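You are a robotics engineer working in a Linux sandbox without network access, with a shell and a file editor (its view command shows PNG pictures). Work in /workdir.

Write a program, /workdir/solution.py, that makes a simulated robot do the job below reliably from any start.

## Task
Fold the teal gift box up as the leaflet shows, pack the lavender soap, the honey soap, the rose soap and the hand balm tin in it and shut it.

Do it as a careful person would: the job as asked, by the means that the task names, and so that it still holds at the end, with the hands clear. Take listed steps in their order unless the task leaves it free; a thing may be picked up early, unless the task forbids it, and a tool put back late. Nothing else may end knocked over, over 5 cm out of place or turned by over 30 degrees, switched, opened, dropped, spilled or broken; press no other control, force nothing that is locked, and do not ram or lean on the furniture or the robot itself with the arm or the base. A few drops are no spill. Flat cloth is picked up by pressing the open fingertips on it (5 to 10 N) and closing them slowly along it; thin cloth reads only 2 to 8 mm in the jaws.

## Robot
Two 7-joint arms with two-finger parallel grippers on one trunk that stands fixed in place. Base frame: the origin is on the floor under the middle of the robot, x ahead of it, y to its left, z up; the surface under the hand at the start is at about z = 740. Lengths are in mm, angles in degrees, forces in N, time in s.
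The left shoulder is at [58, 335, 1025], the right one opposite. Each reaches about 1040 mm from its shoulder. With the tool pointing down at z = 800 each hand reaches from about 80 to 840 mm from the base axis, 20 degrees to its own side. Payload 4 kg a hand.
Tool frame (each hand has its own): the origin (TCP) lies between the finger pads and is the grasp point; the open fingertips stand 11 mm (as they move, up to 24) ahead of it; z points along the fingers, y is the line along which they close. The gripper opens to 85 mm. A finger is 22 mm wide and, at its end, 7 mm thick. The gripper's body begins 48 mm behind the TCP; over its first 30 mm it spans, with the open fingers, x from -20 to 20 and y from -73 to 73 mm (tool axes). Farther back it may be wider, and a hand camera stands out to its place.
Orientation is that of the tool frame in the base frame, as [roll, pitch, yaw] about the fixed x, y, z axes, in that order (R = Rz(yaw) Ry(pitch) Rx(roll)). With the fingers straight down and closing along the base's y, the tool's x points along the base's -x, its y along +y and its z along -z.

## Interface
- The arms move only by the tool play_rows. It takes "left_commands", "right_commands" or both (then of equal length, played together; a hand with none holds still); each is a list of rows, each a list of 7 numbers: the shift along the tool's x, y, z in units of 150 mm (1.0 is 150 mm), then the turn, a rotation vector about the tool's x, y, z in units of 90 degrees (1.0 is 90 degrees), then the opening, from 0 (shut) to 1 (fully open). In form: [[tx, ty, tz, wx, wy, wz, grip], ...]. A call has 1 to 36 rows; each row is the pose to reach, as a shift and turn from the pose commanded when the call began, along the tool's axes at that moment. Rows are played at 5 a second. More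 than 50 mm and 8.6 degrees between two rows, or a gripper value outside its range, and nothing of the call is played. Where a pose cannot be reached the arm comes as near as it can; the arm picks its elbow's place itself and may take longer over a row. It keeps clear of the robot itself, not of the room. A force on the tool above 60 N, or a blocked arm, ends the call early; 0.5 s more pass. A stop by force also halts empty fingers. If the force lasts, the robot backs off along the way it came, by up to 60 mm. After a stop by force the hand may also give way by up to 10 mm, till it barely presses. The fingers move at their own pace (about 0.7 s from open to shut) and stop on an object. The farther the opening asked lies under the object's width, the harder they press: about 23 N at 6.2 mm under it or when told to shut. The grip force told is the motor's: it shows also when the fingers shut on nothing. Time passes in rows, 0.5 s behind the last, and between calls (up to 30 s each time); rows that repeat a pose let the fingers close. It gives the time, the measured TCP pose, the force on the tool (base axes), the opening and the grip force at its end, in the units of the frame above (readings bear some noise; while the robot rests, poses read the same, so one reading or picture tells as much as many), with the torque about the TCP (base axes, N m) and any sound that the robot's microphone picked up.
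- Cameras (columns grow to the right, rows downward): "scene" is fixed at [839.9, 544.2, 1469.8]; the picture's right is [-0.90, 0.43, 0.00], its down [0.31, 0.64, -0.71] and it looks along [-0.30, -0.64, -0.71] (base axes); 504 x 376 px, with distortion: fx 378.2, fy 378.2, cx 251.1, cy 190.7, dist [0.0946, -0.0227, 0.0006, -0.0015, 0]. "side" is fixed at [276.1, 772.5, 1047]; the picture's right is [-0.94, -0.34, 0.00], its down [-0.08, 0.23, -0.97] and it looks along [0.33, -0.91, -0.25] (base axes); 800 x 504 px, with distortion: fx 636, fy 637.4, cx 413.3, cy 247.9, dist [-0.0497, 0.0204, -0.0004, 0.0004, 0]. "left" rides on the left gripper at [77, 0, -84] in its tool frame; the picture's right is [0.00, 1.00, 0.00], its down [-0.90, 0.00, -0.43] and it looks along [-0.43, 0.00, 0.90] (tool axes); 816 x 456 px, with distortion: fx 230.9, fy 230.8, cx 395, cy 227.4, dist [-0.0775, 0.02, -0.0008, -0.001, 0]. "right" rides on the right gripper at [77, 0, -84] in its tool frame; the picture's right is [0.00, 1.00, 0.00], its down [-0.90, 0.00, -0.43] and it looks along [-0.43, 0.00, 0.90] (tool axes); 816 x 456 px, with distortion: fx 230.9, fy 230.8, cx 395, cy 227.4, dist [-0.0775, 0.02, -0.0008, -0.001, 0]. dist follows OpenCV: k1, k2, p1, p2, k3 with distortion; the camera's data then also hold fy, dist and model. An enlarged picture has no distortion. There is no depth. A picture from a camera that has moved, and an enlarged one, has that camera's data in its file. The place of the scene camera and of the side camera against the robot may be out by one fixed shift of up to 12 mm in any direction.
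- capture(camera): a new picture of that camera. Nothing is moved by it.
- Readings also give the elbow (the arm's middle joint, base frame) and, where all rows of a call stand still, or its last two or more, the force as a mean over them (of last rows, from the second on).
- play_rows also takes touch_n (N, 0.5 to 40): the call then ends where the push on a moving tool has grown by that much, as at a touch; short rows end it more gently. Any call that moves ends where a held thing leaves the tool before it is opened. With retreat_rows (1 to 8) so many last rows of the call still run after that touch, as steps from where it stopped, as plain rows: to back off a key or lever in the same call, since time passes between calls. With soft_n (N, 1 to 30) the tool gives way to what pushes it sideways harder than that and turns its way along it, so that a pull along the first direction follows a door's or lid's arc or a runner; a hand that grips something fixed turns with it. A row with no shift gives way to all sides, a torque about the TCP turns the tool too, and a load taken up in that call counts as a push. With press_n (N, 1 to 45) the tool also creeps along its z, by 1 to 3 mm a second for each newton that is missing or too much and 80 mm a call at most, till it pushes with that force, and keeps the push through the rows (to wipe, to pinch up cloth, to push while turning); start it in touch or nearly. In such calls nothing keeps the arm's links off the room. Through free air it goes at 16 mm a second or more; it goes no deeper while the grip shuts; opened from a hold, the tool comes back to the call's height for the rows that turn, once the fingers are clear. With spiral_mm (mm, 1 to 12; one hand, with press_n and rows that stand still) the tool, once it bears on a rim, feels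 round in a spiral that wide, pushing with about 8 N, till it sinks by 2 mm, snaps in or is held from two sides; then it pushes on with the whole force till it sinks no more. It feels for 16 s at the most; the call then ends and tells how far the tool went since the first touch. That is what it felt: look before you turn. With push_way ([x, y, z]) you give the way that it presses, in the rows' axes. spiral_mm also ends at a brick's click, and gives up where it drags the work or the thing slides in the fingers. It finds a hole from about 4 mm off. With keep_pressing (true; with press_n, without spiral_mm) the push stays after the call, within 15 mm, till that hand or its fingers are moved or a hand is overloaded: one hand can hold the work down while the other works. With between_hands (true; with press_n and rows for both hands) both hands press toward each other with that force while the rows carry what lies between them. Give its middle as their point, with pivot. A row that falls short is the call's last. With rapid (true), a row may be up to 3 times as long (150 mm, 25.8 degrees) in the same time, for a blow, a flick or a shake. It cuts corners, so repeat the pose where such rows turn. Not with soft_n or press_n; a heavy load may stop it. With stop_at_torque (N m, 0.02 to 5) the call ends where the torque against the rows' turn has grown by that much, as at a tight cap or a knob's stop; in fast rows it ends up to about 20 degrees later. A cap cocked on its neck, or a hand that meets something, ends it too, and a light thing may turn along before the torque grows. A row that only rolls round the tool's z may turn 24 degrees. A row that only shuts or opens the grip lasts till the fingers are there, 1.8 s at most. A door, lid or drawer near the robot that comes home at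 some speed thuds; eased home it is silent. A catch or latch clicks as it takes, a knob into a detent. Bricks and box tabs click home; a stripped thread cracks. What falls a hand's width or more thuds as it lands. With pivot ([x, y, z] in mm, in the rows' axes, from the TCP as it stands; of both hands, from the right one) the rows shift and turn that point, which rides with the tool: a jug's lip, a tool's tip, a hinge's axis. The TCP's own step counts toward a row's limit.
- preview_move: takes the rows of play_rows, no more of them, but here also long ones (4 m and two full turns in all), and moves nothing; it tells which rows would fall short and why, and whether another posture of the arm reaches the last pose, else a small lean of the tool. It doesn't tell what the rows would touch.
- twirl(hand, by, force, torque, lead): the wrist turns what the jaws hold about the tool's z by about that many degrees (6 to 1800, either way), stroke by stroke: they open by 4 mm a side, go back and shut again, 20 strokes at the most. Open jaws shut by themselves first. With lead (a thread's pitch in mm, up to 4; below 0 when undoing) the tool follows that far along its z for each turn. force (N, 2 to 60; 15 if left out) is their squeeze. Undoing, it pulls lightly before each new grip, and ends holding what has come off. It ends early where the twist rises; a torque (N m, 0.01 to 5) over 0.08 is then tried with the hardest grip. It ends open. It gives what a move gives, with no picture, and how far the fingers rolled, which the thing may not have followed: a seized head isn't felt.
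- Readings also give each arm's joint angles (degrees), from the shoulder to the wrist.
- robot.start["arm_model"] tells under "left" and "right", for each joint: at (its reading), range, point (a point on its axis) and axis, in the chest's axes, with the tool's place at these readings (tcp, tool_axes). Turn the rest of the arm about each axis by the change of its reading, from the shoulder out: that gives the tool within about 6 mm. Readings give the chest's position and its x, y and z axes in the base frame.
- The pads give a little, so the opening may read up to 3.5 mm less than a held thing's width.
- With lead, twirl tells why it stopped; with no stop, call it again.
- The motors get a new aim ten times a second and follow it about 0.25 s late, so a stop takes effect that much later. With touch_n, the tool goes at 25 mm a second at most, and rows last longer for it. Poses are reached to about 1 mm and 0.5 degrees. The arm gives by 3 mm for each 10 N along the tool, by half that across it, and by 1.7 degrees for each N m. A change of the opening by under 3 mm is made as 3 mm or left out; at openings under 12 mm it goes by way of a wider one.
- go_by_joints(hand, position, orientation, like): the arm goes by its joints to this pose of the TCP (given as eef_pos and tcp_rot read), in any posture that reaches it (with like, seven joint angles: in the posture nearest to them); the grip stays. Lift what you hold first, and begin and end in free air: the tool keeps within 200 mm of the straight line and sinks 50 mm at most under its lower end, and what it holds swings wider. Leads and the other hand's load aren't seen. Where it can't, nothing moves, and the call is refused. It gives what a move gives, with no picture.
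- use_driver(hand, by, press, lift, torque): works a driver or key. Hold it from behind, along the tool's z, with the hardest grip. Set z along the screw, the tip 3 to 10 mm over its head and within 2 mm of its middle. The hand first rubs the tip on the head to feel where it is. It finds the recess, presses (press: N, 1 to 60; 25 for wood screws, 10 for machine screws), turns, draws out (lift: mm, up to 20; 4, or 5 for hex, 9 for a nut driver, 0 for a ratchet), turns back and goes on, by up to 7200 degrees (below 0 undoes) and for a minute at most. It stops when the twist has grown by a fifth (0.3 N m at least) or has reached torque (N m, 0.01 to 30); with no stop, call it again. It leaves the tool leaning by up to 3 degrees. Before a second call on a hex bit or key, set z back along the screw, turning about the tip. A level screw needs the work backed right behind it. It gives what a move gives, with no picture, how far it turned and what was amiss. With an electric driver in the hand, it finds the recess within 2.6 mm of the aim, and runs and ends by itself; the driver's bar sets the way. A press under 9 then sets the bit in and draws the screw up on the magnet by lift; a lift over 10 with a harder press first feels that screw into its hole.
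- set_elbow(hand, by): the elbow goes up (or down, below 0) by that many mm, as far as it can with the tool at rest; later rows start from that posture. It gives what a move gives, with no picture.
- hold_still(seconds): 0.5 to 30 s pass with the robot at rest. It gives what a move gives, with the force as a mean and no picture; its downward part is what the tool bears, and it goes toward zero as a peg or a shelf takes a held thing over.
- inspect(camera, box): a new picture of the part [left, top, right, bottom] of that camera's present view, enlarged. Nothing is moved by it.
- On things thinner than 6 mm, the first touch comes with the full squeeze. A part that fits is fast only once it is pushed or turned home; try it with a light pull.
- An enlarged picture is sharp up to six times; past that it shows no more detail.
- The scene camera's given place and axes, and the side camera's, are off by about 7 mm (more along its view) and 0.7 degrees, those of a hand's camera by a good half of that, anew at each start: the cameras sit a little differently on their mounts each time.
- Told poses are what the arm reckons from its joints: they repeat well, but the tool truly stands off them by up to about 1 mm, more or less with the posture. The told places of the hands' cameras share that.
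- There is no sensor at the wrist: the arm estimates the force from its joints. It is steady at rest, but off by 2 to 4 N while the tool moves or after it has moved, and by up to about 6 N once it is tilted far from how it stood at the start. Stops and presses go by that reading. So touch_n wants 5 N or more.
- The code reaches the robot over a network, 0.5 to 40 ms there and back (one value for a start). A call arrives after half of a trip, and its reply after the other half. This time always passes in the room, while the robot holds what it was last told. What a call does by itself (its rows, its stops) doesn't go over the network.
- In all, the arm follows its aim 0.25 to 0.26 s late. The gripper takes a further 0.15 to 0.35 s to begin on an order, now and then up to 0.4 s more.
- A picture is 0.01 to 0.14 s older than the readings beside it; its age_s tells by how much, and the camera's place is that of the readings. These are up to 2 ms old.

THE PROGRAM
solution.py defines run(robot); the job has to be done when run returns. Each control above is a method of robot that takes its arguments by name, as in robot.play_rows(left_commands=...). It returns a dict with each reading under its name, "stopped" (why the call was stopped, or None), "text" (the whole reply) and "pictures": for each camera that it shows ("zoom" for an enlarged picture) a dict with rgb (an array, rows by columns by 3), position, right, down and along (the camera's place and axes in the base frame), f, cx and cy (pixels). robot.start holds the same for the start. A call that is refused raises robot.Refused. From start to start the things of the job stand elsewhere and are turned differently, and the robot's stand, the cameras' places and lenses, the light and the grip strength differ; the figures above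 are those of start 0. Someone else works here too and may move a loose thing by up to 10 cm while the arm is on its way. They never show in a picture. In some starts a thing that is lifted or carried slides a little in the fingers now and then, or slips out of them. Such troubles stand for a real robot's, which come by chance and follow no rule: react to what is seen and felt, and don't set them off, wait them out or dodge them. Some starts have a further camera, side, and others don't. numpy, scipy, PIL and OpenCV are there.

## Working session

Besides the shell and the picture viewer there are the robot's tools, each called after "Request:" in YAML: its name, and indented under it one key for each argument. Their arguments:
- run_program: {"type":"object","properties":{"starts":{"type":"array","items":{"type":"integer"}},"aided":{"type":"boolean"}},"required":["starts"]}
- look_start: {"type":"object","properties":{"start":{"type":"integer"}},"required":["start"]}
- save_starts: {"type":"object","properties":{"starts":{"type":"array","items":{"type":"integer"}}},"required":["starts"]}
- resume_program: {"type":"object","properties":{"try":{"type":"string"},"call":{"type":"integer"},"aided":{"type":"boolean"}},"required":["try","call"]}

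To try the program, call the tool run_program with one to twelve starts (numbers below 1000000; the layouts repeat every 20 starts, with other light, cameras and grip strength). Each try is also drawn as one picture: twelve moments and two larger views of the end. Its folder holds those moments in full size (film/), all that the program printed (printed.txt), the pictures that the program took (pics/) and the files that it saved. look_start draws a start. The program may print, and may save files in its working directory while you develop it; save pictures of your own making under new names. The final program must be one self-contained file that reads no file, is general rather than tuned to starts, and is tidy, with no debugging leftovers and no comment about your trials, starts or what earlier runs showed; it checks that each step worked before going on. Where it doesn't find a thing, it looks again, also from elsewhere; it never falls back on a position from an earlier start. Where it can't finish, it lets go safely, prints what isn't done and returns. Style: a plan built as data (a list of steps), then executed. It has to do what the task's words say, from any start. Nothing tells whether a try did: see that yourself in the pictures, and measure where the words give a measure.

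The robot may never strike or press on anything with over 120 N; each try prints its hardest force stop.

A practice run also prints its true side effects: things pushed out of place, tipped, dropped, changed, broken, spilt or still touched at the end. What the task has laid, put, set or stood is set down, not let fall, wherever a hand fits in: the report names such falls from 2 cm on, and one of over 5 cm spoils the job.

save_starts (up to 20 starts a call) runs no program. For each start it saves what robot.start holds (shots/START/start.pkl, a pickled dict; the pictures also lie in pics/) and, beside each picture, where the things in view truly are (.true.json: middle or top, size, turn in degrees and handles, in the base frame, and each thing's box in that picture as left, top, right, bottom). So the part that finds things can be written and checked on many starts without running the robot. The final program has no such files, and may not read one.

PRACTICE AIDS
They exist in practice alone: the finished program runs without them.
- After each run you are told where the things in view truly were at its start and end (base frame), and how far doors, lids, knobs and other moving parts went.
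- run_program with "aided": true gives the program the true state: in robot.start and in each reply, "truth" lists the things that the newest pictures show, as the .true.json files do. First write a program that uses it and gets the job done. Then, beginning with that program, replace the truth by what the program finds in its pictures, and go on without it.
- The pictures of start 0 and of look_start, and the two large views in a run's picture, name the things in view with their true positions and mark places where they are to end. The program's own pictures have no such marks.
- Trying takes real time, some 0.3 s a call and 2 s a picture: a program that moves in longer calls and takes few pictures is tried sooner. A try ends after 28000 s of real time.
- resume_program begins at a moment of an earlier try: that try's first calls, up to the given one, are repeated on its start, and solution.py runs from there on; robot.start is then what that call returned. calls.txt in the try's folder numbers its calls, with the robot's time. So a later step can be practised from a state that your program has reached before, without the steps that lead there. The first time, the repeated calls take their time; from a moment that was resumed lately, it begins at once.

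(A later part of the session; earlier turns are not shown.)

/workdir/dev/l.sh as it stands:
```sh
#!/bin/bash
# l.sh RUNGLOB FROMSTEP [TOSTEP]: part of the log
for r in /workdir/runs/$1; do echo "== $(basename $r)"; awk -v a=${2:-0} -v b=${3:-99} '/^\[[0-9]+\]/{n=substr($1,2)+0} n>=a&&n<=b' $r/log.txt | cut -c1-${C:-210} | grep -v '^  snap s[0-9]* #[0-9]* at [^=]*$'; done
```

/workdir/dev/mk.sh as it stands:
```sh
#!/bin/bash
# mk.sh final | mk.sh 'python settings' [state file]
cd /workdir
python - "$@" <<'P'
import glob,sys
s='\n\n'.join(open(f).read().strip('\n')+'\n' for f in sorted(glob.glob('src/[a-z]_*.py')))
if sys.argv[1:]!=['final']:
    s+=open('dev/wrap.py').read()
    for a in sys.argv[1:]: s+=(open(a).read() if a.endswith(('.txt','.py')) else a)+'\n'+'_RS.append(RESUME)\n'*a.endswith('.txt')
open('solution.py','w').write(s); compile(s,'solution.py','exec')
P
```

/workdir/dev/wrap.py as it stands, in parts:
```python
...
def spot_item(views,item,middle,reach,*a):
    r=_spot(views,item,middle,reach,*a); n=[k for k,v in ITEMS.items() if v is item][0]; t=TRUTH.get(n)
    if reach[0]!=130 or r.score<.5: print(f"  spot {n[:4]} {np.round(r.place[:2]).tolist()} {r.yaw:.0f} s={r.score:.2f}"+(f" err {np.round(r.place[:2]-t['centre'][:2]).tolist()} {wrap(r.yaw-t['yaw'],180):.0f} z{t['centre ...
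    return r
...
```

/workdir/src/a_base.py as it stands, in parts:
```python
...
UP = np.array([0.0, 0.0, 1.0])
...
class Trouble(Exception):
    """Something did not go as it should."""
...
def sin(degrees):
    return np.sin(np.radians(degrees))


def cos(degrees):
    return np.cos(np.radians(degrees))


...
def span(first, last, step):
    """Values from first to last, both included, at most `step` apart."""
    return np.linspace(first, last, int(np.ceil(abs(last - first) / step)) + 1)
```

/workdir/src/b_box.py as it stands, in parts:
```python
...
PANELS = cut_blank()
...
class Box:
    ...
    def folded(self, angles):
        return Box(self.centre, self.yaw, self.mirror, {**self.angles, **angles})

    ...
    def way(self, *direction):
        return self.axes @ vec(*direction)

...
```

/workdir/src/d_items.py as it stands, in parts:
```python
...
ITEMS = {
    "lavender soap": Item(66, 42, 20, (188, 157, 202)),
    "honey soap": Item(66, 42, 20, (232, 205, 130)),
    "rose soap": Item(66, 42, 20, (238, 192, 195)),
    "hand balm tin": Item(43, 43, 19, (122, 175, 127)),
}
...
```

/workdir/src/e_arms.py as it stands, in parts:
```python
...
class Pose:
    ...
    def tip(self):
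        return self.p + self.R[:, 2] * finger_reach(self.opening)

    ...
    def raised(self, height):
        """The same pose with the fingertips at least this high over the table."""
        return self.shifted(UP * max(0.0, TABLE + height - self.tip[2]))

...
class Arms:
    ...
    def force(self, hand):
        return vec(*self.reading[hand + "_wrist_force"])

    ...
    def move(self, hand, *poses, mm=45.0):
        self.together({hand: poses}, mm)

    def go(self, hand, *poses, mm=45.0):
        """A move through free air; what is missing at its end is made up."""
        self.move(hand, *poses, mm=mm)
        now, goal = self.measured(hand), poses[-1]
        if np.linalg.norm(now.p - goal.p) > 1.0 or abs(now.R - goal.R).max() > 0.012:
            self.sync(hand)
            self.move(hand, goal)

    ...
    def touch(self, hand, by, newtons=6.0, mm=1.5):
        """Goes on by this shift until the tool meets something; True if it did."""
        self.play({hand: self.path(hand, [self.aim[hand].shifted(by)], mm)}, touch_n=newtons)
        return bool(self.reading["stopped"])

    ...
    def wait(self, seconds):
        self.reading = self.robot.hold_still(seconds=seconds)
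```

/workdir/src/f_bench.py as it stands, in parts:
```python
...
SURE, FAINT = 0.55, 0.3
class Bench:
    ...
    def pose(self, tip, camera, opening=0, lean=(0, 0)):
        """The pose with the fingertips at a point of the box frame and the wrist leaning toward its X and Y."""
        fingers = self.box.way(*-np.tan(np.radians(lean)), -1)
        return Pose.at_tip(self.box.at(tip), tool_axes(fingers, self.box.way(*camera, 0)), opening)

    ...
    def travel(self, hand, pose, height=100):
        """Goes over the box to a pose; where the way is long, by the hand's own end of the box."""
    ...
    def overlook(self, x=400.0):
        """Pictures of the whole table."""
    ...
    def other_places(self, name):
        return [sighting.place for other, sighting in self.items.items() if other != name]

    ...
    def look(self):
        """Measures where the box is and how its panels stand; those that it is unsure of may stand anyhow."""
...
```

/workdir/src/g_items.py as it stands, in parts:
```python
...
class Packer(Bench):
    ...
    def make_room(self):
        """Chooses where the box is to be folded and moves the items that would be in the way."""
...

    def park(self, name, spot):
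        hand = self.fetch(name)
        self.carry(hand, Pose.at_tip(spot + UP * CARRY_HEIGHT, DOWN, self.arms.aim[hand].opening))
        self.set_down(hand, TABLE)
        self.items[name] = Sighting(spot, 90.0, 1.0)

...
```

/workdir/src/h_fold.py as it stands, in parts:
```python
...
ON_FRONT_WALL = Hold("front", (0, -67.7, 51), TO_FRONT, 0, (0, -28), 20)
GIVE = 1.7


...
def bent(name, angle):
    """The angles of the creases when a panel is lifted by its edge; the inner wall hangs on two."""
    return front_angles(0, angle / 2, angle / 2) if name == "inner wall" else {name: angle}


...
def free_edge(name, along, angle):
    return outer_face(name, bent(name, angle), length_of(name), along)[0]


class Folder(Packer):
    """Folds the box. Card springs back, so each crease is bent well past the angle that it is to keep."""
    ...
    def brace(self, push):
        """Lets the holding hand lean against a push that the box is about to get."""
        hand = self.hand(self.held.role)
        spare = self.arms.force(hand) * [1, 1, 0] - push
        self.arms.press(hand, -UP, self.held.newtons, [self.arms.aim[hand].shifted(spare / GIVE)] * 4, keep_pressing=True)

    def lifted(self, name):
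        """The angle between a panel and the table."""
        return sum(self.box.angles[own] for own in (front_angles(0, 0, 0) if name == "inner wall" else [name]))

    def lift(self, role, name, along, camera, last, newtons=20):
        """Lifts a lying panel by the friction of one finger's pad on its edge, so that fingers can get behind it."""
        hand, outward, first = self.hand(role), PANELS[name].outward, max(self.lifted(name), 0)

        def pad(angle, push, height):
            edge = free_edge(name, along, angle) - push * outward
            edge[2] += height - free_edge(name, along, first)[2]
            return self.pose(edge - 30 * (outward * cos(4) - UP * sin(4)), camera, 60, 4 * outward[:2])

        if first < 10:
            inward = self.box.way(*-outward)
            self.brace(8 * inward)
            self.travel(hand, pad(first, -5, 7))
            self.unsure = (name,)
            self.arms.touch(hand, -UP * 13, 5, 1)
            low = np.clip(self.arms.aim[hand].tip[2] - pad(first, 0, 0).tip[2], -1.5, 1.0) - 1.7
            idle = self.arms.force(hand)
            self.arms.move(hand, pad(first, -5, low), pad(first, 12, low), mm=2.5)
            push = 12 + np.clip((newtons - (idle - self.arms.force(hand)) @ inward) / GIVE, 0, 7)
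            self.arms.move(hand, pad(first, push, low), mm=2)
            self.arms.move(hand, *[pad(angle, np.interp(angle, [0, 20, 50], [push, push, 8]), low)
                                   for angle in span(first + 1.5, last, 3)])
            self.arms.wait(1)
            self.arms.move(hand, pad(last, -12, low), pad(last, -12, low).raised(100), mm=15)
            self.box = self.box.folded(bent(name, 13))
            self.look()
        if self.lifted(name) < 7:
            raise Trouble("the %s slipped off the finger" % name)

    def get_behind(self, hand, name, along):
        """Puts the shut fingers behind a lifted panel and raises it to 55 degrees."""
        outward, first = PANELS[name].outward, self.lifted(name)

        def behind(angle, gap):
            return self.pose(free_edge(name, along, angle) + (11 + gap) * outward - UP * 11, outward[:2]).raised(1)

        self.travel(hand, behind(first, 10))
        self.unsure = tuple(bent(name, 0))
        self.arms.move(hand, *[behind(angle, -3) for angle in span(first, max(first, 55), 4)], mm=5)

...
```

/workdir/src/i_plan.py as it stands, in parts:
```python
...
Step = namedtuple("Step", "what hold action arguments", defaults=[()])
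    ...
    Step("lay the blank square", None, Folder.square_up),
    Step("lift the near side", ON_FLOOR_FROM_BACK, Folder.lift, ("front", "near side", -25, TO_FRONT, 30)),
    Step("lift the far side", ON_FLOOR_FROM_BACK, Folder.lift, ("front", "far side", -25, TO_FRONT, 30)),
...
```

```bash
cd /workdir; python - <<'E'
p='src/h_fold.py'; s=open(p).read()
a=s.index("    def lift(self, role"); b=s.index("    def get_behind")
s=s[:a]+'''    def lift(self, role, name, along, camera, last):
        """Lifts a lying panel by the friction of one finger's pad on its edge, so that fingers can get behind it."""
        hand, outward, first = self.hand(role), PANELS[name].outward, max(self.lifted(name), 0)
        inward = self.box.way(*-outward)
        if first >= 10:
            return

        def pad(angle, push, height):
            edge = free_edge(name, along, angle) - push * outward
            edge[2] += height - free_edge(name, along, first)[2]
            return self.pose(edge - 30 * (outward * cos(4) - UP * sin(4)), camera, 60, 4 * outward[:2])

        self.brace(8 * inward)
        self.travel(hand, pad(first, -2.5, 7))
        self.unsure = tuple(bent(name, 0))
        for gap in (2.5, 6):
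            self.arms.go(hand, pad(first, -gap, 7), mm=8)
            self.arms.touch(hand, -UP * 13, 5, 1)
            low = np.clip(self.arms.aim[hand].tip[2] - pad(first, 0, 0).tip[2], -1.5, 2.5) - 1.7
            idle = self.arms.force(hand)
            self.arms.move(hand, pad(first, -gap, low), pad(first, 12, low), mm=2.5)
            felt = (idle - self.arms.force(hand)) @ inward
            if felt > 6.5:
                break
            self.arms.move(hand, pad(first, 0, 7), mm=8)
        push = 12 + np.clip((EDGE_PUSH - felt) / GIVE, 0, 7)
        self.arms.move(hand, pad(first, push, low), mm=2)
        self.arms.move(hand, *[pad(angle, np.interp(angle, [0, 20, 50], [push, push, 8]), low)
                               for angle in span(first + 1.5, last, 3)])
        self.arms.wait(1)
        self.arms.move(hand, pad(last, -12, low), pad(last, -12, low).raised(100), mm=15)
        self.box = self.box.folded(bent(name, 15))
        self.look()
        if self.lifted(name) < 7:
            raise Trouble("the %s slipped off the finger" % name)

'''+s[b:]
s=s.replace("GIVE = 1.7\n","EDGE_PUSH, STIFFNESS = 20, 1.7\n").replace("/ GIVE","/ STIFFNESS")
open(p,'w').write(s)
E
cat src/d_items.py; sed -n 1,222p src/c_see.py | grep -n "^def \|^class \|    def "
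```

```text
# ---------------------------------------------------------------- the things to pack, and the leaflet

Item = namedtuple("Item", "length width height colour")
ITEMS = {
    "lavender soap": Item(66, 42, 20, (188, 157, 202)),
    "honey soap": Item(66, 42, 20, (232, 205, 130)),
    "rose soap": Item(66, 42, 20, (238, 192, 195)),
    "hand balm tin": Item(43, 43, 19, (122, 175, 127)),
}
WOOD, PAPER, METAL = (200, 172, 130), (245, 240, 225), (175, 165, 148)
Sighting = namedtuple("Sighting", "place yaw score")


def item_pattern(item, yaw, step):
    """How an item looks from above, and the weights that set its coloured part against its pale one."""
    half = int((np.hypot(item.length, item.width) / 2 + 2) / step) * step
    along, across, _ = np.moveaxis(abs(table_grid(0, (half, half), step) @ turn(UP, yaw)), -1, 0)
    if item.length == item.width:
        whole = np.hypot(along, across) - item.length / 2
        pale, paleness = np.maximum(whole, -4 - whole), METAL
    else:
        whole = np.maximum(along - item.length / 2, across - item.width / 2)
        pale, paleness = np.maximum(whole, along - 12), PAPER
    whole, pale = (np.clip(0.5 - outside / step, 0, 1) for outside in (whole, pale))
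    shares = np.stack([1 - whole, whole - pale, pale], axis=-1)
    weights = (whole - pale) / (whole - pale).sum() - pale / pale.sum()
    return hues(shares @ np.array([WOOD, item.colour, paleness])), weights.astype(np.float32)


def likeness(picture, pattern, weights):
    """For each place in the picture, from 0 to 1, how well both the pattern's shape and its colour fit."""
    shape = np.maximum(cv2.matchTemplate(picture, pattern, cv2.TM_CCOEFF_NORMED), 0)
    colour = np.stack([cv2.matchTemplate(hue, weights, cv2.TM_CCORR) for hue in cv2.split(picture)[:2]], axis=-1)
    wanted = unit(np.tensordot(weights, pattern[..., :2]))
    return shape * np.maximum(colour @ wanted / (np.linalg.norm(colour, axis=-1) + 1e-3), 0) ** 2


def from_above(view, grid):
    """The picture laid out on a grid, with the box, the fingers and all that is unseen painted like the table."""
    pixels = view.project(grid)
    picture = hues(view.sample(view.rgb, pixels))
    picture[view.sample(view.plain, pixels) < 0.9] = view.table_hues
    grain = np.random.default_rng(0).normal(0, 0.02, picture.shape)
    return picture + grain.astype(np.float32)


def spot_item(views, item, middle, reach, step, turns, taken):
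    """The place and turn, within `reach` of `middle` and off the places taken, that look most like the item."""
    turns = [0.0] if item.length == item.width else turns
    patterns = [item_pattern(item, yaw, step) for yaw in turns]
    reach = np.round(vec(*reach) / step) * step
    places = table_grid(middle, reach, step)
    grid = table_grid(middle + UP * (item.height - 1), reach + len(patterns[0][0]) // 2 * step, step)
    pictures = [from_above(view, grid) for view in views]
    scores = np.array([[likeness(picture, *pattern) for pattern in patterns] for picture in pictures])
    for place in taken:
        scores *= np.linalg.norm((places - place)[..., :2], axis=-1) > 36
    best = np.unravel_index((scores ** 3).sum(axis=0).argmax(), scores.shape[1:])
    return Sighting(places[best[1:]], turns[best[0]], max(score[best] for score in scores))


def leaflet_foot(views, box):
    """How far ahead the leaflet stands, told from its lowest teal drawings."""
    grid = table_grid(vec(750, 0, TABLE), (300, 500), 3)
    drawings = []
    for view in views:
        pixels = view.project(grid)
        on_box = view.sample(cv2.dilate(view.draw(box), np.ones((13, 13), np.uint8)), pixels)
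        teal = (view.sample(view.evidence, pixels) > 0.9) & (view.sample(view.plain, pixels) < 0.1) & (on_box == 0)
        teal = cv2.morphologyEx(teal.astype(np.uint8), cv2.MORPH_OPEN, np.ones((5, 5), np.uint8))
        drawings += list(grid[teal > 0, 0])
    return min(drawings, default=np.inf) - 40
3:def hues(rgb):
9:class View:
12:    def __init__(self, camera, picture, mount=np.zeros(6)):
30:    def remount(self, mount):
36:    def depth(self, points):
39:    def project(self, points):
43:    def on_plane(self, pixels, z):
48:    def sample(self, image, pixels):
51:    def faces(self, box):
59:    def draw(self, box, scale=1.0):
77:    def _in_front(self, corners):
87:def match_outline(view, box, window):
120:def outline_errors(view, box, folds, match):
128:def fit_outline(views, build, spreads, windows):
135:        def measure(values):
151:def agreement(views, box):
157:def fit_mounts(views, box):
161:    def build(unknowns):
171:def fit_box(views, box, loose):
179:    def build(unknowns):
187:def table_grid(middle, half, step):
192:def search_box(views, box, reach, turns):
213:def flat_shape():
```

```bash
cd /workdir; python - <<'E'
p='src/g_items.py'; s=open(p).read()
s=s.replace('''    def park(self, name, spot):''','''    def keep_room(self):
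        """Looks at the items once more and moves those that have got into the way."""
        views = self.overlook()
        for name, item in ITEMS.items():
            seen = spot_item(views, item, self.items[name].place, (120, 120), 4, np.arange(0, 180, 15),
                             self.other_places(name))
            if seen.score > SURE:
                self.items[name] = seen
        self.make_room()

    def park(self, name, spot):''')
open(p,'w').write(s)
p='src/i_plan.py'; s=open(p).read()
s=s.replace('''    Step("lift the near side"''','''    Step("keep the room free", None, Folder.keep_room),
    Step("lift the near side"''')
open(p,'w').write(s)
E
cat dev/dry.py | head -60; dev/mk.sh 'VERBOSE_STEPS=()'
```

```text
"""dry run with an ideal robot: reach of the wrist per step, row limits"""
import sys,glob; sys.path.insert(0,'/workdir/dev')
exec('\n\n'.join(open(f).read() for f in sorted(glob.glob('/workdir/src/[a-z]_*.py'))))
class Fake:
    class Refused(Exception): pass
    def __init__(s):
        s.P={h:Pose((400,280*SIDE[h],1000),DOWN,85) for h in HANDS}; s.t=0; s.log={h:[] for h in HANDS}; s.start=s.rd(); s.W={}
    def rd(s,stopped=None):
        d={'text':'click','stopped':stopped,'t':s.t}
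        for h,p in s.P.items():
            d[h+'_eef_pos']=p.p; d[h+'_tcp_rot']=Rotation.from_matrix(p.R).as_euler('xyz',degrees=True); d[h+'_grip_width']=p.opening+(10.5 if JJ and JJ[0].arms.carrying and JJ[0].arms.carrying[0]==h else 0); d[h+'_grip_width']=max(d[h+'_grip_width'],0); d[h+'_joint angles']=[0]*7; d[h+'_wrist_force']=[0,0,0]; d[h+'_grip_force']=20
        return d
    def play_rows(s,**k):
        for h in HANDS:
            rows=k.get(h+'_commands')
            if not rows: continue
            a=prev=s.P[h]
            if 'touch_n' in k: rows=rows[:max(1,int(len(rows)*.75))]
            for r in rows:
                p=Pose(a.p+a.R@vec(*r[:3])*150,a.R@Rotation.from_rotvec(vec(*r[3:6])*np.pi/2).as_matrix(),r[6]*85)
                d=np.linalg.norm(p.p-prev.p); g=np.degrees(Rotation.from_matrix(prev.R.T@p.R).magnitude())
                if d>50 or g>8.6: print('ROW LIMIT',d,g)
                s.log[h].append((np.linalg.norm(p.p-310*p.R[:,2]-vec(58,335*SIDE[h],1025)),SIDE[h]*lean_and_yaw(h,p.R)[1])); prev=p
            s.P[h]=p
        s.t+=.5+.2*len(rows or k['left_commands'])
        return s.rd('touch' if k.get('touch_n',10)!=10 else None)
    def hold_still(s,seconds): s.t+=seconds; return s.rd()
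JJ=[]
def dry(x,mirror,y=-30):
    R=Fake(); J=Folder(R); JJ[:]=[J]
    J.box=Box((x,y*mirror,TABLE),90-90*mirror,mirror); J.goal=J.box; J.leaflet=x+232
    J.items={n:Sighting(vec(x+dx,yy*mirror,TABLE),90.,1.) for n,dx,yy in zip(ITEMS,(0,110,0,110),(410,410,-410,-410))}
    J.look=lambda *a,**k:None; J.views=lambda *a:[]
    globals()['spot_item']=lambda v,i,m,*a:Sighting(m*[1,1,0]+UP*TABLE,90.,1.)
    out=[]
    for i,st in list(enumerate(PLAN))[3:]:
        R.log={h:[] for h in HANDS}; t0=R.t
        J.hold(st.hold); st.action(J,*st.arguments)
        L=np.array(R.log['left']+R.log['right']).reshape(-1,2)
        out.append('%3.0f-%3.0f %4.0f..%3.0f %2.0fs'%(L[:,0].min(),L[:,0].max(),L[:,1].min(),L[:,1].max(),R.t-t0) if len(L) else '')
    return out
if __name__=='__main__':
    cols=[dry(x,m) for x,m in((410,1),(500,1),(530,-1))]
    for i,st in list(enumerate(PLAN))[3:]: print('%2d %-22s'%(i,st.what[:22]),' | '.join(c[i-3] for c in cols))
```

Request:
run_program:
  starts: [4,5,6,7]
  aided: true

```text
start 4: the program ran to its end; ended at 439 s after 253 calls; force stops 3, the hardest at 64 N; side effects: none; picture: runs/055_start4/film.png
truly, at the start (base frame, mm): teal gift box middle [538.0, 34.0, 741.0], turned -23.0 degrees; lavender soap middle [438.0, 329.0, 750.0], turned -137.0 degrees; teal gift box inside top [539.0, 36.0, 743.0], turned -23.0 degrees; honey soap middle [677.0, 379.0, 750.0], turned -11.0 degrees; rose soap middle [469.0, -200.0, 750.0], turned 95.0 degrees; hand balm tin middle [611.0, -381.0, 749.0], turned -115.0 degrees; teal gift box left lid wing middle [502.0, 244.0, 741.0], turned to 0.0 degrees (shut 90.0, open 0.0); teal gift box lid flap middle [638.0, 271.0, 741.0], turned to 0.0 degrees (shut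 90.0, open 0.0); teal gift box inner wall middle [482.0, -100.0, 741.0], turned to -0.0 degrees (shut 90.0, open 0.0); teal gift box lid middle [607.0, 196.0, 741.0], turned to -0.0 degrees (shut 90.0, open 0.0); teal gift box wall top middle [493.0, -75.0, 741.0], turned to -0.0 degrees (shut 90.0, open 0.0); teal gift box front wall middle [503.0, -50.0, 741.0], turned to -0.0 degrees (shut 90.0, open 0.0); teal gift box right front ear middle [618.0, -100.0, 741.0], turned to -0.0 degrees (shut 90.0, open 0.0); teal gift box left back ear middle [458.0, 166.0, 741.0], turned to 0.0 degrees (shut 90.0, open 0.0); teal gift box back wall middle [574.0, 118.0, 741.0], turned to -0.0 degrees (shut 90.0, open 0.0); teal gift box right lid wing middle [714.0, 154.0, 741.0], turned to 0.0 degrees (shut 90.0, open 0.0)
truly, at the end (base frame, mm): teal gift box middle [489.0, -26.0, 742.0], turned -1.0 degrees; lavender soap middle [435.0, 410.0, 750.0], turned 90.0 degrees; teal gift box inside top [489.0, -24.0, 743.0], turned -1.0 degrees; honey soap middle [677.0, 379.0, 750.0], turned -11.0 degrees; rose soap middle [467.0, -290.0, 750.0], turned 89.0 degrees; hand balm tin middle [611.0, -381.0, 749.0], turned -115.0 degrees; teal gift box inner wall middle [488.0, -101.0, 793.0], turned to 65.3 degrees (shut 90.0, open 0.0); teal gift box wall top middle [488.0, -123.0, 781.0], turned to 43.6 degrees (shut 90.0, open 0.0); teal gift box front wall middle [488.0, -108.0, 760.0], turned to 49.2 degrees (shut 90.0, open 0.0); teal gift box right front ear middle [564.0, -94.0, 769.0], turned to 81.3 degrees (shut 90.0, open 0.0); teal gift box left front ear middle [413.0, -91.0, 768.0], turned to 83.1 degrees (shut 90.0, open 0.0); teal gift box right side middle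 [593.0, -27.0, 765.0], turned to 83.1 degrees (shut 90.0, open 0.0); teal gift box back wall middle [490.0, 65.0, 742.0], turned to -0.0 degrees (shut 90.0, open 0.0); teal gift box left side middle [385.0, -24.0, 766.0], turned to 85.2 degrees (shut 90.0, open 0.0); teal gift box right back ear middle [598.0, 63.0, 765.0], turned to -9.7 degrees (shut 90.0, open 0.0); teal gift box left back ear middle [377.0, 64.0, 765.0], turned to -18.8 degrees (shut 90.0, open 0.0)
truly, parts that move: teal gift box left lid wing turns from 90 (shut) to 0 (open) degrees: 0 at the start, 0 to 0 on the way, 0 at the end; teal gift box lid flap turns from 90 (shut) to 0 (open) degrees: 0 at the start, 0 to 0 on the way, -0 at the end; teal gift box inner wall turns from 90 (shut) to 0 (open) degrees: -0 at the start, -0 to 122.9 on the way, 65.3 at the end; teal gift box lid turns from 90 (shut) to 0 (open) degrees: -0 at the start, -0.5 to -0 on the way, -0 at the end; teal gift box wall top turns from 90 (shut) to 0 (open) degrees: -0 at the start, -0 to 57.6 on the way, 43.6 at the end; teal gift box front wall turns from 90 (shut) to 0 (open) degrees: -0 at the start, -0 to 91.5 on the way, 49.2 at the end; teal gift box right front ear turns from 90 (shut) to 0 (open) degrees: -0 at the start, -25.4 to 138.4 on the way, 81.3 at the end; teal gift box left back ear turns from 90 (shut) to 0 (open) degrees: 0 at the start, -42.6 to 0 on the way, -18.8 at the end
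Could not make room for the box: the lavender soap is not in the fingers.
   ^ step 1 call #17
Could not make room for the box: a move was cut short: stopped in row 4 (right hand): the held thing left the tool; the commanded pose is now the measured one.
   ^ step 1 call #48
Could not lock the inner wall: the front wall stands at 38 degrees.
   ^ step 12 call #192
Could not lock the inner wall: a move was cut short: stopped in row 29 (right hand): the force on the tool passed its limit at 64 N (the readings are from after the stop) (hand on the other arm); the commanded pose is now the measured one.
   ^ step 12 call #209
Could not lock the inner wall: a move was cut short: stopped in row 29 (right hand): the force on the tool passed its limit at 63 N (the readings are from after the stop); the commanded pose is now the measured one.
   ^ step 12 call #228
Could not lock the inner wall: a move was cut short: stopped in row 29 (right hand): the force on the tool passed its limit at 64 N (the readings are from after the stop); the commanded pose is now the measured one.
   ^ step 12 call #247
Not done: lock the inner wall; turn the far back ear in; turn the near back ear in; lift the near wing; lift the far wing; fold the far wing up; fold the near wing up; lift the flap; fold the flap up; fold the back wall up; pack the lavender soap; pack the honey soap; pack the rose soap; pack the hand balm tin; shut the lid.

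start 5: the program ran to its end; ended at 711 s after 405 calls; force stops 0; side effects: none; picture: runs/055_start5/film.png
truly, at the start (base frame, mm): teal gift box middle [537.0, 22.0, 741.0], turned 28.0 degrees; lavender soap middle [437.0, 441.0, 750.0], turned 144.0 degrees; teal gift box inside top [536.0, 23.0, 743.0], turned 28.0 degrees; honey soap middle [665.0, 243.0, 750.0], turned -100.0 degrees; rose soap middle [428.0, -259.0, 750.0], turned 57.0 degrees; hand balm tin middle [596.0, -339.0, 749.0], turned -122.0 degrees; teal gift box lid middle [454.0, 177.0, 741.0], turned to -0.0 degrees (shut 90.0, open 0.0); teal gift box right lid wing middle [554.0, 234.0, 741.0], turned to 0.0 degrees (shut 90.0, open 0.0); teal gift box back wall middle [494.0, 102.0, 741.0], turned to -0.0 degrees (shut 90.0, open 0.0); teal gift box right back ear middle [605.0, 161.0, 741.0], turned to 0.0 degrees (shut 90.0, open 0.0); teal gift box lid flap middle [416.0, 249.0, 741.0], turned to 0.0 degrees (shut 90.0, open 0.0); teal gift box left lid wing middle [351.0, 126.0, 741.0], turned to 0.0 degrees (shut 90.0, open 0.0); teal gift box right side middle [648.0, 81.0, 741.0], turned to 0.0 degrees (shut 90.0, open 0.0); teal gift box left back ear middle [384.0, 42.0, 741.0], turned to 0.0 degrees (shut 90.0, open 0.0); teal gift box left front ear middle [470.0, -119.0, 741.0], turned to -0.0 degrees (shut 90.0, open 0.0); teal gift box inner wall middle [606.0, -106.0, 741.0], turned to -0.0 degrees (shut 90.0, open 0.0)
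truly, at the end (base frame, mm): teal gift box middle [517.0, -26.0, 741.0], turned 3.0 degrees; lavender soap middle [471.0, -1.0, 753.0], turned -177.0 degrees; teal gift box inside top [517.0, -24.0, 743.0], turned 3.0 degrees; honey soap middle [559.0, 5.0, 753.0], turned 3.0 degrees; rose soap middle [483.0, -269.0, 750.0], turned 90.0 degrees; hand balm tin middle [596.0, -339.0, 749.0], turned -122.0 degrees; teal gift box lid flap middle [506.0, 164.0, 879.0], turned to 50.0 degrees (shut 90.0, open 0.0); teal gift box wall top middle [521.0, -89.0, 790.0], turned to 89.0 degrees (shut 90.0, open 0.0); teal gift box left front ear middle [448.0, -93.0, 766.0], turned to 89.6 degrees (shut 90.0, open 0.0); teal gift box front wall middle [521.0, -92.0, 766.0], turned to 89.4 degrees (shut 90.0, open 0.0); teal gift box inner wall middle [520.0, -85.0, 766.0], turned to 90.2 degrees (shut 90.0, open 0.0); teal gift box right front ear middle [593.0, -85.0, 766.0], turned to 89.6 degrees (shut 90.0, open 0.0); teal gift box left side middle [415.0, -32.0, 766.0], turned to 89.1 degrees (shut 90.0, open 0.0); teal gift box lid middle [508.0, 121.0, 817.0], turned to 0.6 degrees (shut 90.0, open 0.0); teal gift box right lid wing middle [606.0, 116.0, 832.0], turned to 89.3 degrees (shut 90.0, open 0.0); teal gift box left lid wing middle [412.0, 105.0, 832.0], turned to 89.6 degrees (shut 90.0, open 0.0)
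truly, parts that move: teal gift box lid turns from 90 (shut) to 0 (open) degrees: -0 at the start, -0.4 to 12.9 on the way, 0.6 at the end; teal gift box right lid wing turns from 90 (shut) to 0 (open) degrees: 0 at the start, 0 to 153.5 on the way, 89.3 at the end; teal gift box back wall turns from 90 (shut) to 0 (open) degrees: -0 at the start, -0.1 to 90.5 on the way, 43 at the end; teal gift box right back ear turns from 90 (shut) to 0 (open) degrees: 0 at the start, -26.9 to 146.3 on the way, 85.5 at the end; teal gift box lid flap turns from 90 (shut) to 0 (open) degrees: 0 at the start, 0 to 95.1 on the way, 50 at the end; teal gift box left lid wing turns from 90 (shut) to 0 (open) degrees: 0 at the start, 0 to 153.6 on the way, 89.6 at the end; teal gift box right side turns from 90 (shut) to 0 (open) degrees: 0 at the start, 0 to 145.9 on the way, 89.1 at the end; teal gift box left back ear turns from 90 (shut) to 0 (open) degrees: 0 at the start, -36.6 to 145.3 on the way, 85.4 at the end
Could not pack the rose soap: the rose soap is not in the fingers.
   ^ step 24 call #334
Could not pack the rose soap: the box does not look as it should.
   ^ step 24 call #352
Could not pack the rose soap: the box does not look as it should.
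   ^ step 24 call #373
Could not pack the rose soap: the box does not look as it should.
   ^ step 24 call #394
Not done: pack the rose soap; pack the hand balm tin; shut the lid.

start 6: the program ran to its end; ended at 768 s after 443 calls; force stops 0; side effects: none; picture: runs/055_start6/film.png
truly, at the start (base frame, mm): teal gift box middle [429.0, -27.0, 741.0], turned -11.0 degrees; lavender soap middle [302.0, 227.0, 750.0], turned -72.0 degrees; teal gift box inside top [429.0, -26.0, 743.0], turned -11.0 degrees; honey soap middle [542.0, 274.0, 750.0], turned 23.0 degrees; rose soap middle [351.0, -457.0, 750.0], turned -2.0 degrees; hand balm tin middle [280.0, -267.0, 749.0], turned 70.0 degrees; teal gift box lid middle [462.0, 146.0, 741.0], turned to -0.0 degrees (shut 90.0, open 0.0); teal gift box lid flap middle [476.0, 225.0, 741.0], turned to 0.0 degrees (shut 90.0, open 0.0); teal gift box left lid wing middle [349.0, 170.0, 741.0], turned to 0.0 degrees (shut 90.0, open 0.0); teal gift box inner wall middle [402.0, -170.0, 741.0], turned to -0.0 degrees (shut 90.0, open 0.0); teal gift box right front ear middle [535.0, -141.0, 741.0], turned to -0.0 degrees (shut 90.0, open 0.0); teal gift box wall top middle [407.0, -144.0, 741.0], turned to -0.0 degrees (shut 90.0, open 0.0); teal gift box back wall middle [446.0, 62.0, 741.0], turned to -0.0 degrees (shut 90.0, open 0.0); teal gift box front wall middle [412.0, -117.0, 741.0], turned to -0.0 degrees (shut 90.0, open 0.0); teal gift box left back ear middle [322.0, 84.0, 741.0], turned to 0.0 degrees (shut 90.0, open 0.0); teal gift box right lid wing middle [575.0, 127.0, 741.0], turned to 0.0 degrees (shut 90.0, open 0.0)
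truly, at the end (base frame, mm): teal gift box middle [448.0, -27.0, 741.0], turned -1.0 degrees; lavender soap middle [405.0, 4.0, 753.0], turned -1.0 degrees; teal gift box inside top [448.0, -26.0, 743.0], turned -1.0 degrees; honey soap middle [493.0, 1.0, 753.0], turned 0.0 degrees; rose soap middle [352.0, -457.0, 750.0], turned -2.0 degrees; hand balm tin middle [401.0, -290.0, 749.0], turned 147.0 degrees; teal gift box lid flap middle [451.0, 161.0, 879.0], turned to 51.6 degrees (shut 90.0, open 0.0); teal gift box lid middle [450.0, 119.0, 817.0], turned to 0.6 degrees (shut 90.0, open 0.0); teal gift box right lid wing middle [547.0, 107.0, 832.0], turned to 90.4 degrees (shut 90.0, open 0.0); teal gift box left lid wing middle [353.0, 110.0, 832.0], turned to 90.0 degrees (shut 90.0, open 0.0); teal gift box back wall middle [449.0, 57.0, 758.0], turned to 43.1 degrees (shut 90.0, open 0.0); teal gift box wall top middle [447.0, -91.0, 790.0], turned to 90.5 degrees (shut 90.0, open 0.0); teal gift box left front ear middle [375.0, -90.0, 766.0], turned to 89.6 degrees (shut 90.0, open 0.0); teal gift box right back ear middle [524.0, 37.0, 766.0], turned to 85.5 degrees (shut 90.0, open 0.0); teal gift box left back ear middle [375.0, 39.0, 766.0], turned to 86.0 degrees (shut 90.0, open 0.0); teal gift box front wall middle [447.0, -94.0, 766.0], turned to 89.4 degrees (shut 90.0, open 0.0)
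truly, parts that move: teal gift box lid turns from 90 (shut) to 0 (open) degrees: -0 at the start, -0.4 to 13 on the way, 0.6 at the end; teal gift box lid flap turns from 90 (shut) to 0 (open) degrees: 0 at the start, 0 to 98.3 on the way, 51.6 at the end; teal gift box left lid wing turns from 90 (shut) to 0 (open) degrees: 0 at the start, 0 to 153.9 on the way, 90 at the end; teal gift box inner wall turns from 90 (shut) to 0 (open) degrees: -0 at the start, -0.2 to 109.6 on the way, 88.7 at the end; teal gift box right front ear turns from 90 (shut) to 0 (open) degrees: -0 at the start, -25.3 to 139.8 on the way, 89.6 at the end; teal gift box wall top turns from 90 (shut) to 0 (open) degrees: -0 at the start, -0 to 98.3 on the way, 90.5 at the end; teal gift box back wall turns from 90 (shut) to 0 (open) degrees: -0 at the start, -0.1 to 90.5 on the way, 43.1 at the end; teal gift box front wall turns from 90 (shut) to 0 (open) degrees: -0 at the start, -0 to 92.5 on the way, 89.4 at the end
Could not make room for the box: the hand balm tin is not in the fingers.
   ^ step 1 call #40
Could not pack the rose soap: the box does not look as it should.
   ^ step 24 call #365
Could not pack the rose soap: the box does not look as it should.
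   ^ step 24 call #386
Could not pack the rose soap: the box does not look as it should.
   ^ step 24 call #409
Could not pack the rose soap: the box does not look as it should.
   ^ step 24 call #432
Not done: pack the rose soap; pack the hand balm tin; shut the lid.

start 7: the program ran to its end; ended at 734 s after 389 calls; force stops 0; side effects: none; picture: runs/055_start7/film.png
truly, at the start (base frame, mm): teal gift box middle [512.0, 55.0, 741.0], turned -15.0 degrees; lavender soap middle [395.0, 343.0, 750.0], turned 36.0 degrees; teal gift box inside top [512.0, 57.0, 743.0], turned -15.0 degrees; honey soap middle [514.0, 407.0, 750.0], turned -170.0 degrees; rose soap middle [529.0, -238.0, 750.0], turned -13.0 degrees; hand balm tin middle [614.0, -308.0, 749.0], turned -78.0 degrees; teal gift box inner wall middle [473.0, -85.0, 741.0], turned to -0.0 degrees (shut 90.0, open 0.0); teal gift box wall top middle [480.0, -59.0, 741.0], turned to -0.0 degrees (shut 90.0, open 0.0); teal gift box left lid wing middle [449.0, 258.0, 741.0], turned to 0.0 degrees (shut 90.0, open 0.0); teal gift box right front ear middle [608.0, -67.0, 741.0], turned to -0.0 degrees (shut 90.0, open 0.0); teal gift box front wall middle [488.0, -32.0, 741.0], turned to -0.0 degrees (shut 90.0, open 0.0); teal gift box lid middle [559.0, 225.0, 741.0], turned to -0.0 degrees (shut 90.0, open 0.0); teal gift box left back ear middle [415.0, 176.0, 741.0], turned to 0.0 degrees (shut 90.0, open 0.0); teal gift box lid flap middle [580.0, 303.0, 741.0], turned to 0.0 degrees (shut 90.0, open 0.0); teal gift box back wall middle [536.0, 143.0, 741.0], turned to -0.0 degrees (shut 90.0, open 0.0); teal gift box right side middle [633.0, 22.0, 741.0], turned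 to 0.0 degrees (shut 90.0, open 0.0)
truly, at the end (base frame, mm): teal gift box middle [454.0, -33.0, 741.0], turned -1.0 degrees; lavender soap middle [412.0, -4.0, 753.0], turned -2.0 degrees; teal gift box inside top [454.0, -31.0, 743.0], turned -1.0 degrees; honey soap middle [500.0, -4.0, 753.0], turned 178.0 degrees; rose soap middle [407.0, -56.0, 753.0], turned -1.0 degrees; hand balm tin middle [494.0, -56.0, 752.0], turned -95.0 degrees; teal gift box lid middle [454.0, -26.0, 788.0], turned to 93.5 degrees (shut 90.0, open 0.0); teal gift box back wall middle [455.0, 35.0, 766.0], turned to 87.4 degrees (shut 90.0, open 0.0); teal gift box wall top middle [453.0, -97.0, 789.0], turned to 91.3 degrees (shut 90.0, open 0.0); teal gift box left back ear middle [380.0, 32.0, 766.0], turned to 89.4 degrees (shut 90.0, open 0.0); teal gift box right back ear middle [530.0, 29.0, 766.0], turned to 89.4 degrees (shut 90.0, open 0.0); teal gift box front wall middle [453.0, -100.0, 766.0], turned to 89.4 degrees (shut 90.0, open 0.0); teal gift box inner wall middle [453.0, -93.0, 766.0], turned to 87.9 degrees (shut 90.0, open 0.0); teal gift box left lid wing middle [357.0, -27.0, 771.0], turned to 89.7 degrees (shut 90.0, open 0.0); teal gift box lid flap middle [453.0, -88.0, 768.0], turned to 86.1 degrees (shut 90.0, open 0.0); teal gift box right lid wing middle [551.0, -30.0, 771.0], turned to 89.2 degrees (shut 90.0, open 0.0)
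truly, parts that move: teal gift box inner wall turns from 90 (shut) to 0 (open) degrees: -0 at the start, -0.4 to 109.4 on the way, 87.9 at the end; teal gift box wall top turns from 90 (shut) to 0 (open) degrees: -0 at the start, -0 to 97.8 on the way, 91.3 at the end; teal gift box left lid wing turns from 90 (shut) to 0 (open) degrees: 0 at the start, 0 to 154.9 on the way, 89.7 at the end; teal gift box right front ear turns from 90 (shut) to 0 (open) degrees: -0 at the start, -24.4 to 138.9 on the way, 89.6 at the end; teal gift box front wall turns from 90 (shut) to 0 (open) degrees: -0 at the start, -0 to 92.4 on the way, 89.4 at the end; teal gift box lid turns from 90 (shut) to 0 (open) degrees: -0 at the start, -0.4 to 93.5 on the way, 93.5 at the end; teal gift box left back ear turns from 90 (shut) to 0 (open) degrees: 0 at the start, -41.5 to 146.2 on the way, 89.4 at the end; teal gift box lid flap turns from 90 (shut) to 0 (open) degrees: 0 at the start, 0 to 105.3 on the way, 86.1 at the end
Done: the box is folded, packed and shut.
```

```bash
cd /workdir; C=230 dev/l.sh '055_start4' 0 12 | head -75; C=230 dev/l.sh '055_start6' 22 24 | head -30
```

```text
== 055_start4
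[0] find the things #0 t=0 wall=0
  spot lave [440.0, 328.0] 45 s=0.76 err [2.0, -1.0] 2 z750 tilt0
  spot hone [680.0, 380.0] 165 s=0.72 err [3.0, 1.0] -4 z750 tilt0
  spot rose [468.0, -200.0] 90 s=0.80 err [-1.0, 0.0] -5 z750 tilt0
  spot hand [612.0, -384.0] 0 s=0.94 err [1.0, -3.0] -65 z749 tilt0
[1] make room for the box #10 t=13 wall=18
  spot lave [438.0, 328.0] 40 s=0.47 err [-0.0, -1.0] -3 z750 tilt0
  spot lave [438.0, 328.0] 44 s=0.51 err [0.0, -1.0] 1 z750 tilt0
Could not make room for the box: the lavender soap is not in the fingers.
   ^ step 1 call #17
  snap fail #18 at [538.0 34.0] 337.1 err [0.4 -0.4] 0.1
  spot lave [476.0, 333.0] 40 s=0.46 err [-2.0, 1.0] -2 z750 tilt0
  spot lave [477.0, 332.0] 42 s=0.45 err [-1.0, 0.0] 0 z750 tilt0
  spot lave [476.0, 332.0] 45 s=0.77 err [-2.0, 0.0] 3 z750 tilt0
  spot lave [478.0, 332.0] 40 s=0.42 err [0.0, 0.0] -2 z750 tilt0
  spot lave [478.0, 332.0] 42 s=0.44 err [-0.0, 0.0] 0 z750 tilt0
  spot rose [468.0, -200.0] 96 s=0.87 err [-1.0, 0.0] 1 z750 tilt0
   #48 t=78 R[58.2 -326.9 39.7] F[0 1 0] w54 stopped in row 4 (right hand): the held thing left the tool; the commanded pose is now the measured one
Could not make room for the box: a move was cut short: stopped in row 4 (right hand): the held thing left the tool; the commanded pose is now the measured one.
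   ^ step 1 call #48
  snap fail #49 at [538.0 34.0] 337.1 err [0.4 -0.4] 0.1
  spot rose [464.0, -274.0] 96 s=0.82 err [0.0, 1.0] 1 z750 tilt0
  spot rose [463.0, -275.0] 96 s=0.87 err [-1.0, 0.0] 1 z750 tilt0
[2] lay the blank square #69 t=103 wall=83
  look #72 at [538.0 34.0] 337.1 err [0.1 -0.4] 0.1
  look #77 at [483.0 -17.0] 355.7 err [-0.3 -0.6] -0.3
  look #80 at [483.0 -17.0] 355.7 err [-0.4 -0.6] -0.3
  look #85 at [476.0 -26.0] 358.9 err [0.3 -0.1] -0.1
[3] keep the room free #85 t=131 wall=125
  spot lave [431.0, 410.0] 90 s=0.82 err [-4.0, 0.0] 0 z750 tilt0
  spot hone [680.0, 380.0] 165 s=0.72 err [3.0, 1.0] -4 z750 tilt0
  spot rose [461.0, -290.0] 90 s=0.83 err [-6.0, 0.0] 1 z750 tilt0
  spot hand [612.0, -384.0] 0 s=0.92 err [1.0, -3.0] -65 z749 tilt0
[4] lift the near side #89 t=134 wall=129
  look #95 at [476.0 -26.0] 358.9 err [0.2 0.3] -0.1
  look #101 at [476.0 -26.0] 358.8 err [0.3 -0.4] -0.2
   #110 t=170 R[-115.6 -26.0 3.3] F[-2 0 -2] w58 stopped in row 5 (right hand): the held thing left the tool; the commanded pose is now the measured one
  look #115 at [481.0 -26.0] 359.8 err [-0.3 -0.9] -0.2 ns=11/10 nbe=2/0
[5] lift the far side #115 t=176 wall=177
  look #127 at [479.0 -27.0] 358.8 err [0.5 -0.5] -0.2 fs=12/12
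[6] fold the far side up #127 t=195 wall=203
  look #135 at [479.0 -26.0] 358.7 err [0.6 -0.1] -0.3 fs=82/83 ffe=-10/-10 nbe=1/0 fbe=-10/-10
[7] fold the near side up #135 t=215 wall=229
  look #143 at [484.0 -26.0] 359.9 err [-0.3 -0.0] -0.1 ns=84/85 nfe=-19/-19 ffe=-11/-10 nbe=-18/-19 fbe=-11/-10
[8] turn the near front ear in #143 t=237 wall=258
  look #149 at [484.0 -26.0] 359.9 err [0.3 -0.2] -0.1 ns=82/83 nfe=80/79 ffe=-10/-10
[9] turn the far front ear in #149 t=250 wall=277
  look #156 at [485.0 -26.0] 359.9 err [0.7 -0.3] -0.1 fs=81/81 ffe=78/78 nbe=-21/-19 fbe=-10/-10
[10] lift the inner wall #156 t=269 wall=301
   #163 t=280 R[0.7 -136.1 3.7] F[1 -4 -1] w60 stopped in row 3 (right hand): the held thing left the tool; the commanded pose is now the measured one
  look #168 at [485.0 -26.0] 359.8 err [0.5 0.1] -0.2 wt=17/5 iw=7/20
[11] fold the front wall up #168 t=288 wall=323
  look #176 at [484.0 -26.0] 359.9 err [0.4 -0.3] -0.1 fw=50/50 wt=34/9 iw=5/36 ns=78/80 fs=79/79 ffe=79/96 fbe=-11/-10
[12] lock the inner wall #176 t=307 wall=350
   #179 t=327 R[0.5 -54.5 34.9] F[-9 -5 40] w26 
  look #192 at [484.0 -19.0] 359.4 err [-0.3 8.3] -0.6 fw=38/50 wt=99/29 iw=90/70 ns=85/85 fs=82/83 nfe=90/83 ffe=90/82 fbe=-14/-10
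Could not lock the inner wall: the front wall stands at 38 degrees.
   ^ step 12 call #192
  snap fail #193 at [484.0 -19.0] 359.4 err [-0.3 8.3] -0.6
  look #201 at [483.0 -29.0] 359.7 err [0.1 -2.1] -0.3 fw=34/50 wt=94/29 fs=83/83 nfe=92/83 nbe=-18/-19 fbe=-10/-10
  look #206 at [483.0 -28.0] 359.6 err [0.2 -1.3] -0.4 fw=51/50 wt=91/29 iw=87/70 fs=82/83 nfe=86/83 ffe=85/81
   #209 t=374 R[2.0 -59.4 49.5] F[-4 -2 9] w26 stops so far: 1, the hardest at 64 N|stopped in row 29 (right hand): the force on the tool passed its limit at 64 N (the readings are from after the stop) (hand on the other arm); the
Could not lock the inner wall: a move was cut short: stopped in row 29 (right hand): the force on the tool passed its limit at 64 N (the readings are from after the stop) (hand on the other arm); the commanded pose is now the meas
   ^ step 12 call #209
  snap fail #210 at [483.0 -28.0] 359.6 err [-1.8 -2.3] -0.4 fw=51/53 wt=91/49 ns=85/87 fs=82/87 ffe=85/85
   #211 t=376 R[1.9 -59.9 52.3] F[-1 0 0] w38 stops so far: 1, the hardest at 64 N
   #212 t=378 R[1.5 -56.3 106.6] F[0 0 -2] w38 stops so far: 1, the hardest at 64 N
   #213 t=379 L[3.0 34.0 33.0] F[-1 -1 -2] w60 stops so far: 1, the hardest at 64 N
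   #214 t=380 L[3.0 34.4 100.1] F[0 1 -1] w60 stops so far: 1, the hardest at 64 N
   #215 t=382 R[-0.3 -181.0 125.0] F[-1 2 -2] w0 stops so far: 1, the hardest at 64 N
   #216 t=382 R[0.0 -179.2 129.6] F[0 -1 0] w0 stops so far: 1, the hardest at 64 N
   #217 t=383 L[-0.2 34.6 100.6] F[-1 0 -2] w50 stops so far: 1, the hardest at 64 N
  look #219 at [485.0 -29.0] 359.5 err [-0.1 -1.5] -0.5 fw=48/48 wt=59/36 iw=47/70 ns=86/85 fs=83/83 ffe=85/81 fbe=-11/-10
   #220 t=385 L[0.1 35.2 18.2] F[0 -1 -1] w50 stops so far: 1, the hardest at 64 N
== 055_start6
[22] pack the lavender soap #306 t=576 wall=693
  spot lave [403.0, 410.0] 90 s=0.93 err [-1.0, 0.0] 0 z750 tilt0
  look #322 at [448.0 -27.0] 358.9 err [-0.0 0.3] -0.1 fw=87/89 bw=44/43 nfe=83/90 fbe=79/86 fwg=89/90
  spot lave [405.0, 2.0] 359 s=0.87 err [-0.0, -2.0] -0 z753 tilt0
[23] pack the honey soap #330 t=614 wall=732
  spot hone [540.0, 410.0] 90 s=0.86 err [-0.0, 0.0] -1 z750 tilt0
  look #345 at [448.0 -27.0] 359.0 err [0.1 -0.1] -0.0 nfe=82/90 fbe=80/86
  spot hone [493.0, -1.0] 359 s=0.69 err [-0.0, -2.0] -1 z753 tilt0
[24] pack the rose soap #353 t=651 wall=770
  spot rose [352.0, -457.0] -2 s=0.85 err [1.0, 0.0] 0 z750 tilt0
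  look #365 at [448.0 -27.0] 359.0 err [0.1 -0.1] -0.0
Could not pack the rose soap: the box does not look as it should.
   ^ step 24 call #365
  snap fail #366 at [448.0 -27.0] 359.0 err [0.1 -0.1] -0.0
  spot rose [352.0, -457.0] -2 s=0.86 err [0.0, -1.0] 0 z750 tilt0
  look #386 at [448.0 -27.0] 359.0 err [0.1 -0.1] -0.0
Could not pack the rose soap: the box does not look as it should.
   ^ step 24 call #386
  snap fail #387 at [448.0 -27.0] 359.0 err [0.1 -0.1] -0.0
  spot rose [352.0, -457.0] -2 s=0.85 err [0.0, 0.0] 0 z750 tilt0
  look #409 at [448.0 -27.0] 359.0 err [0.1 -0.1] -0.0
Could not pack the rose soap: the box does not look as it should.
   ^ step 24 call #409
  snap fail #410 at [448.0 -27.0] 359.0 err [0.1 -0.1] -0.0
  spot rose [352.0, -457.0] -2 s=0.86 err [1.0, -1.0] 0 z750 tilt0
  look #432 at [448.0 -27.0] 359.0 err [0.1 -0.1] -0.0
Could not pack the rose soap: the box does not look as it should.
   ^ step 24 call #432
  snap fail #433 at [448.0 -27.0] 359.0 err [0.1 -0.1] -0.0
```

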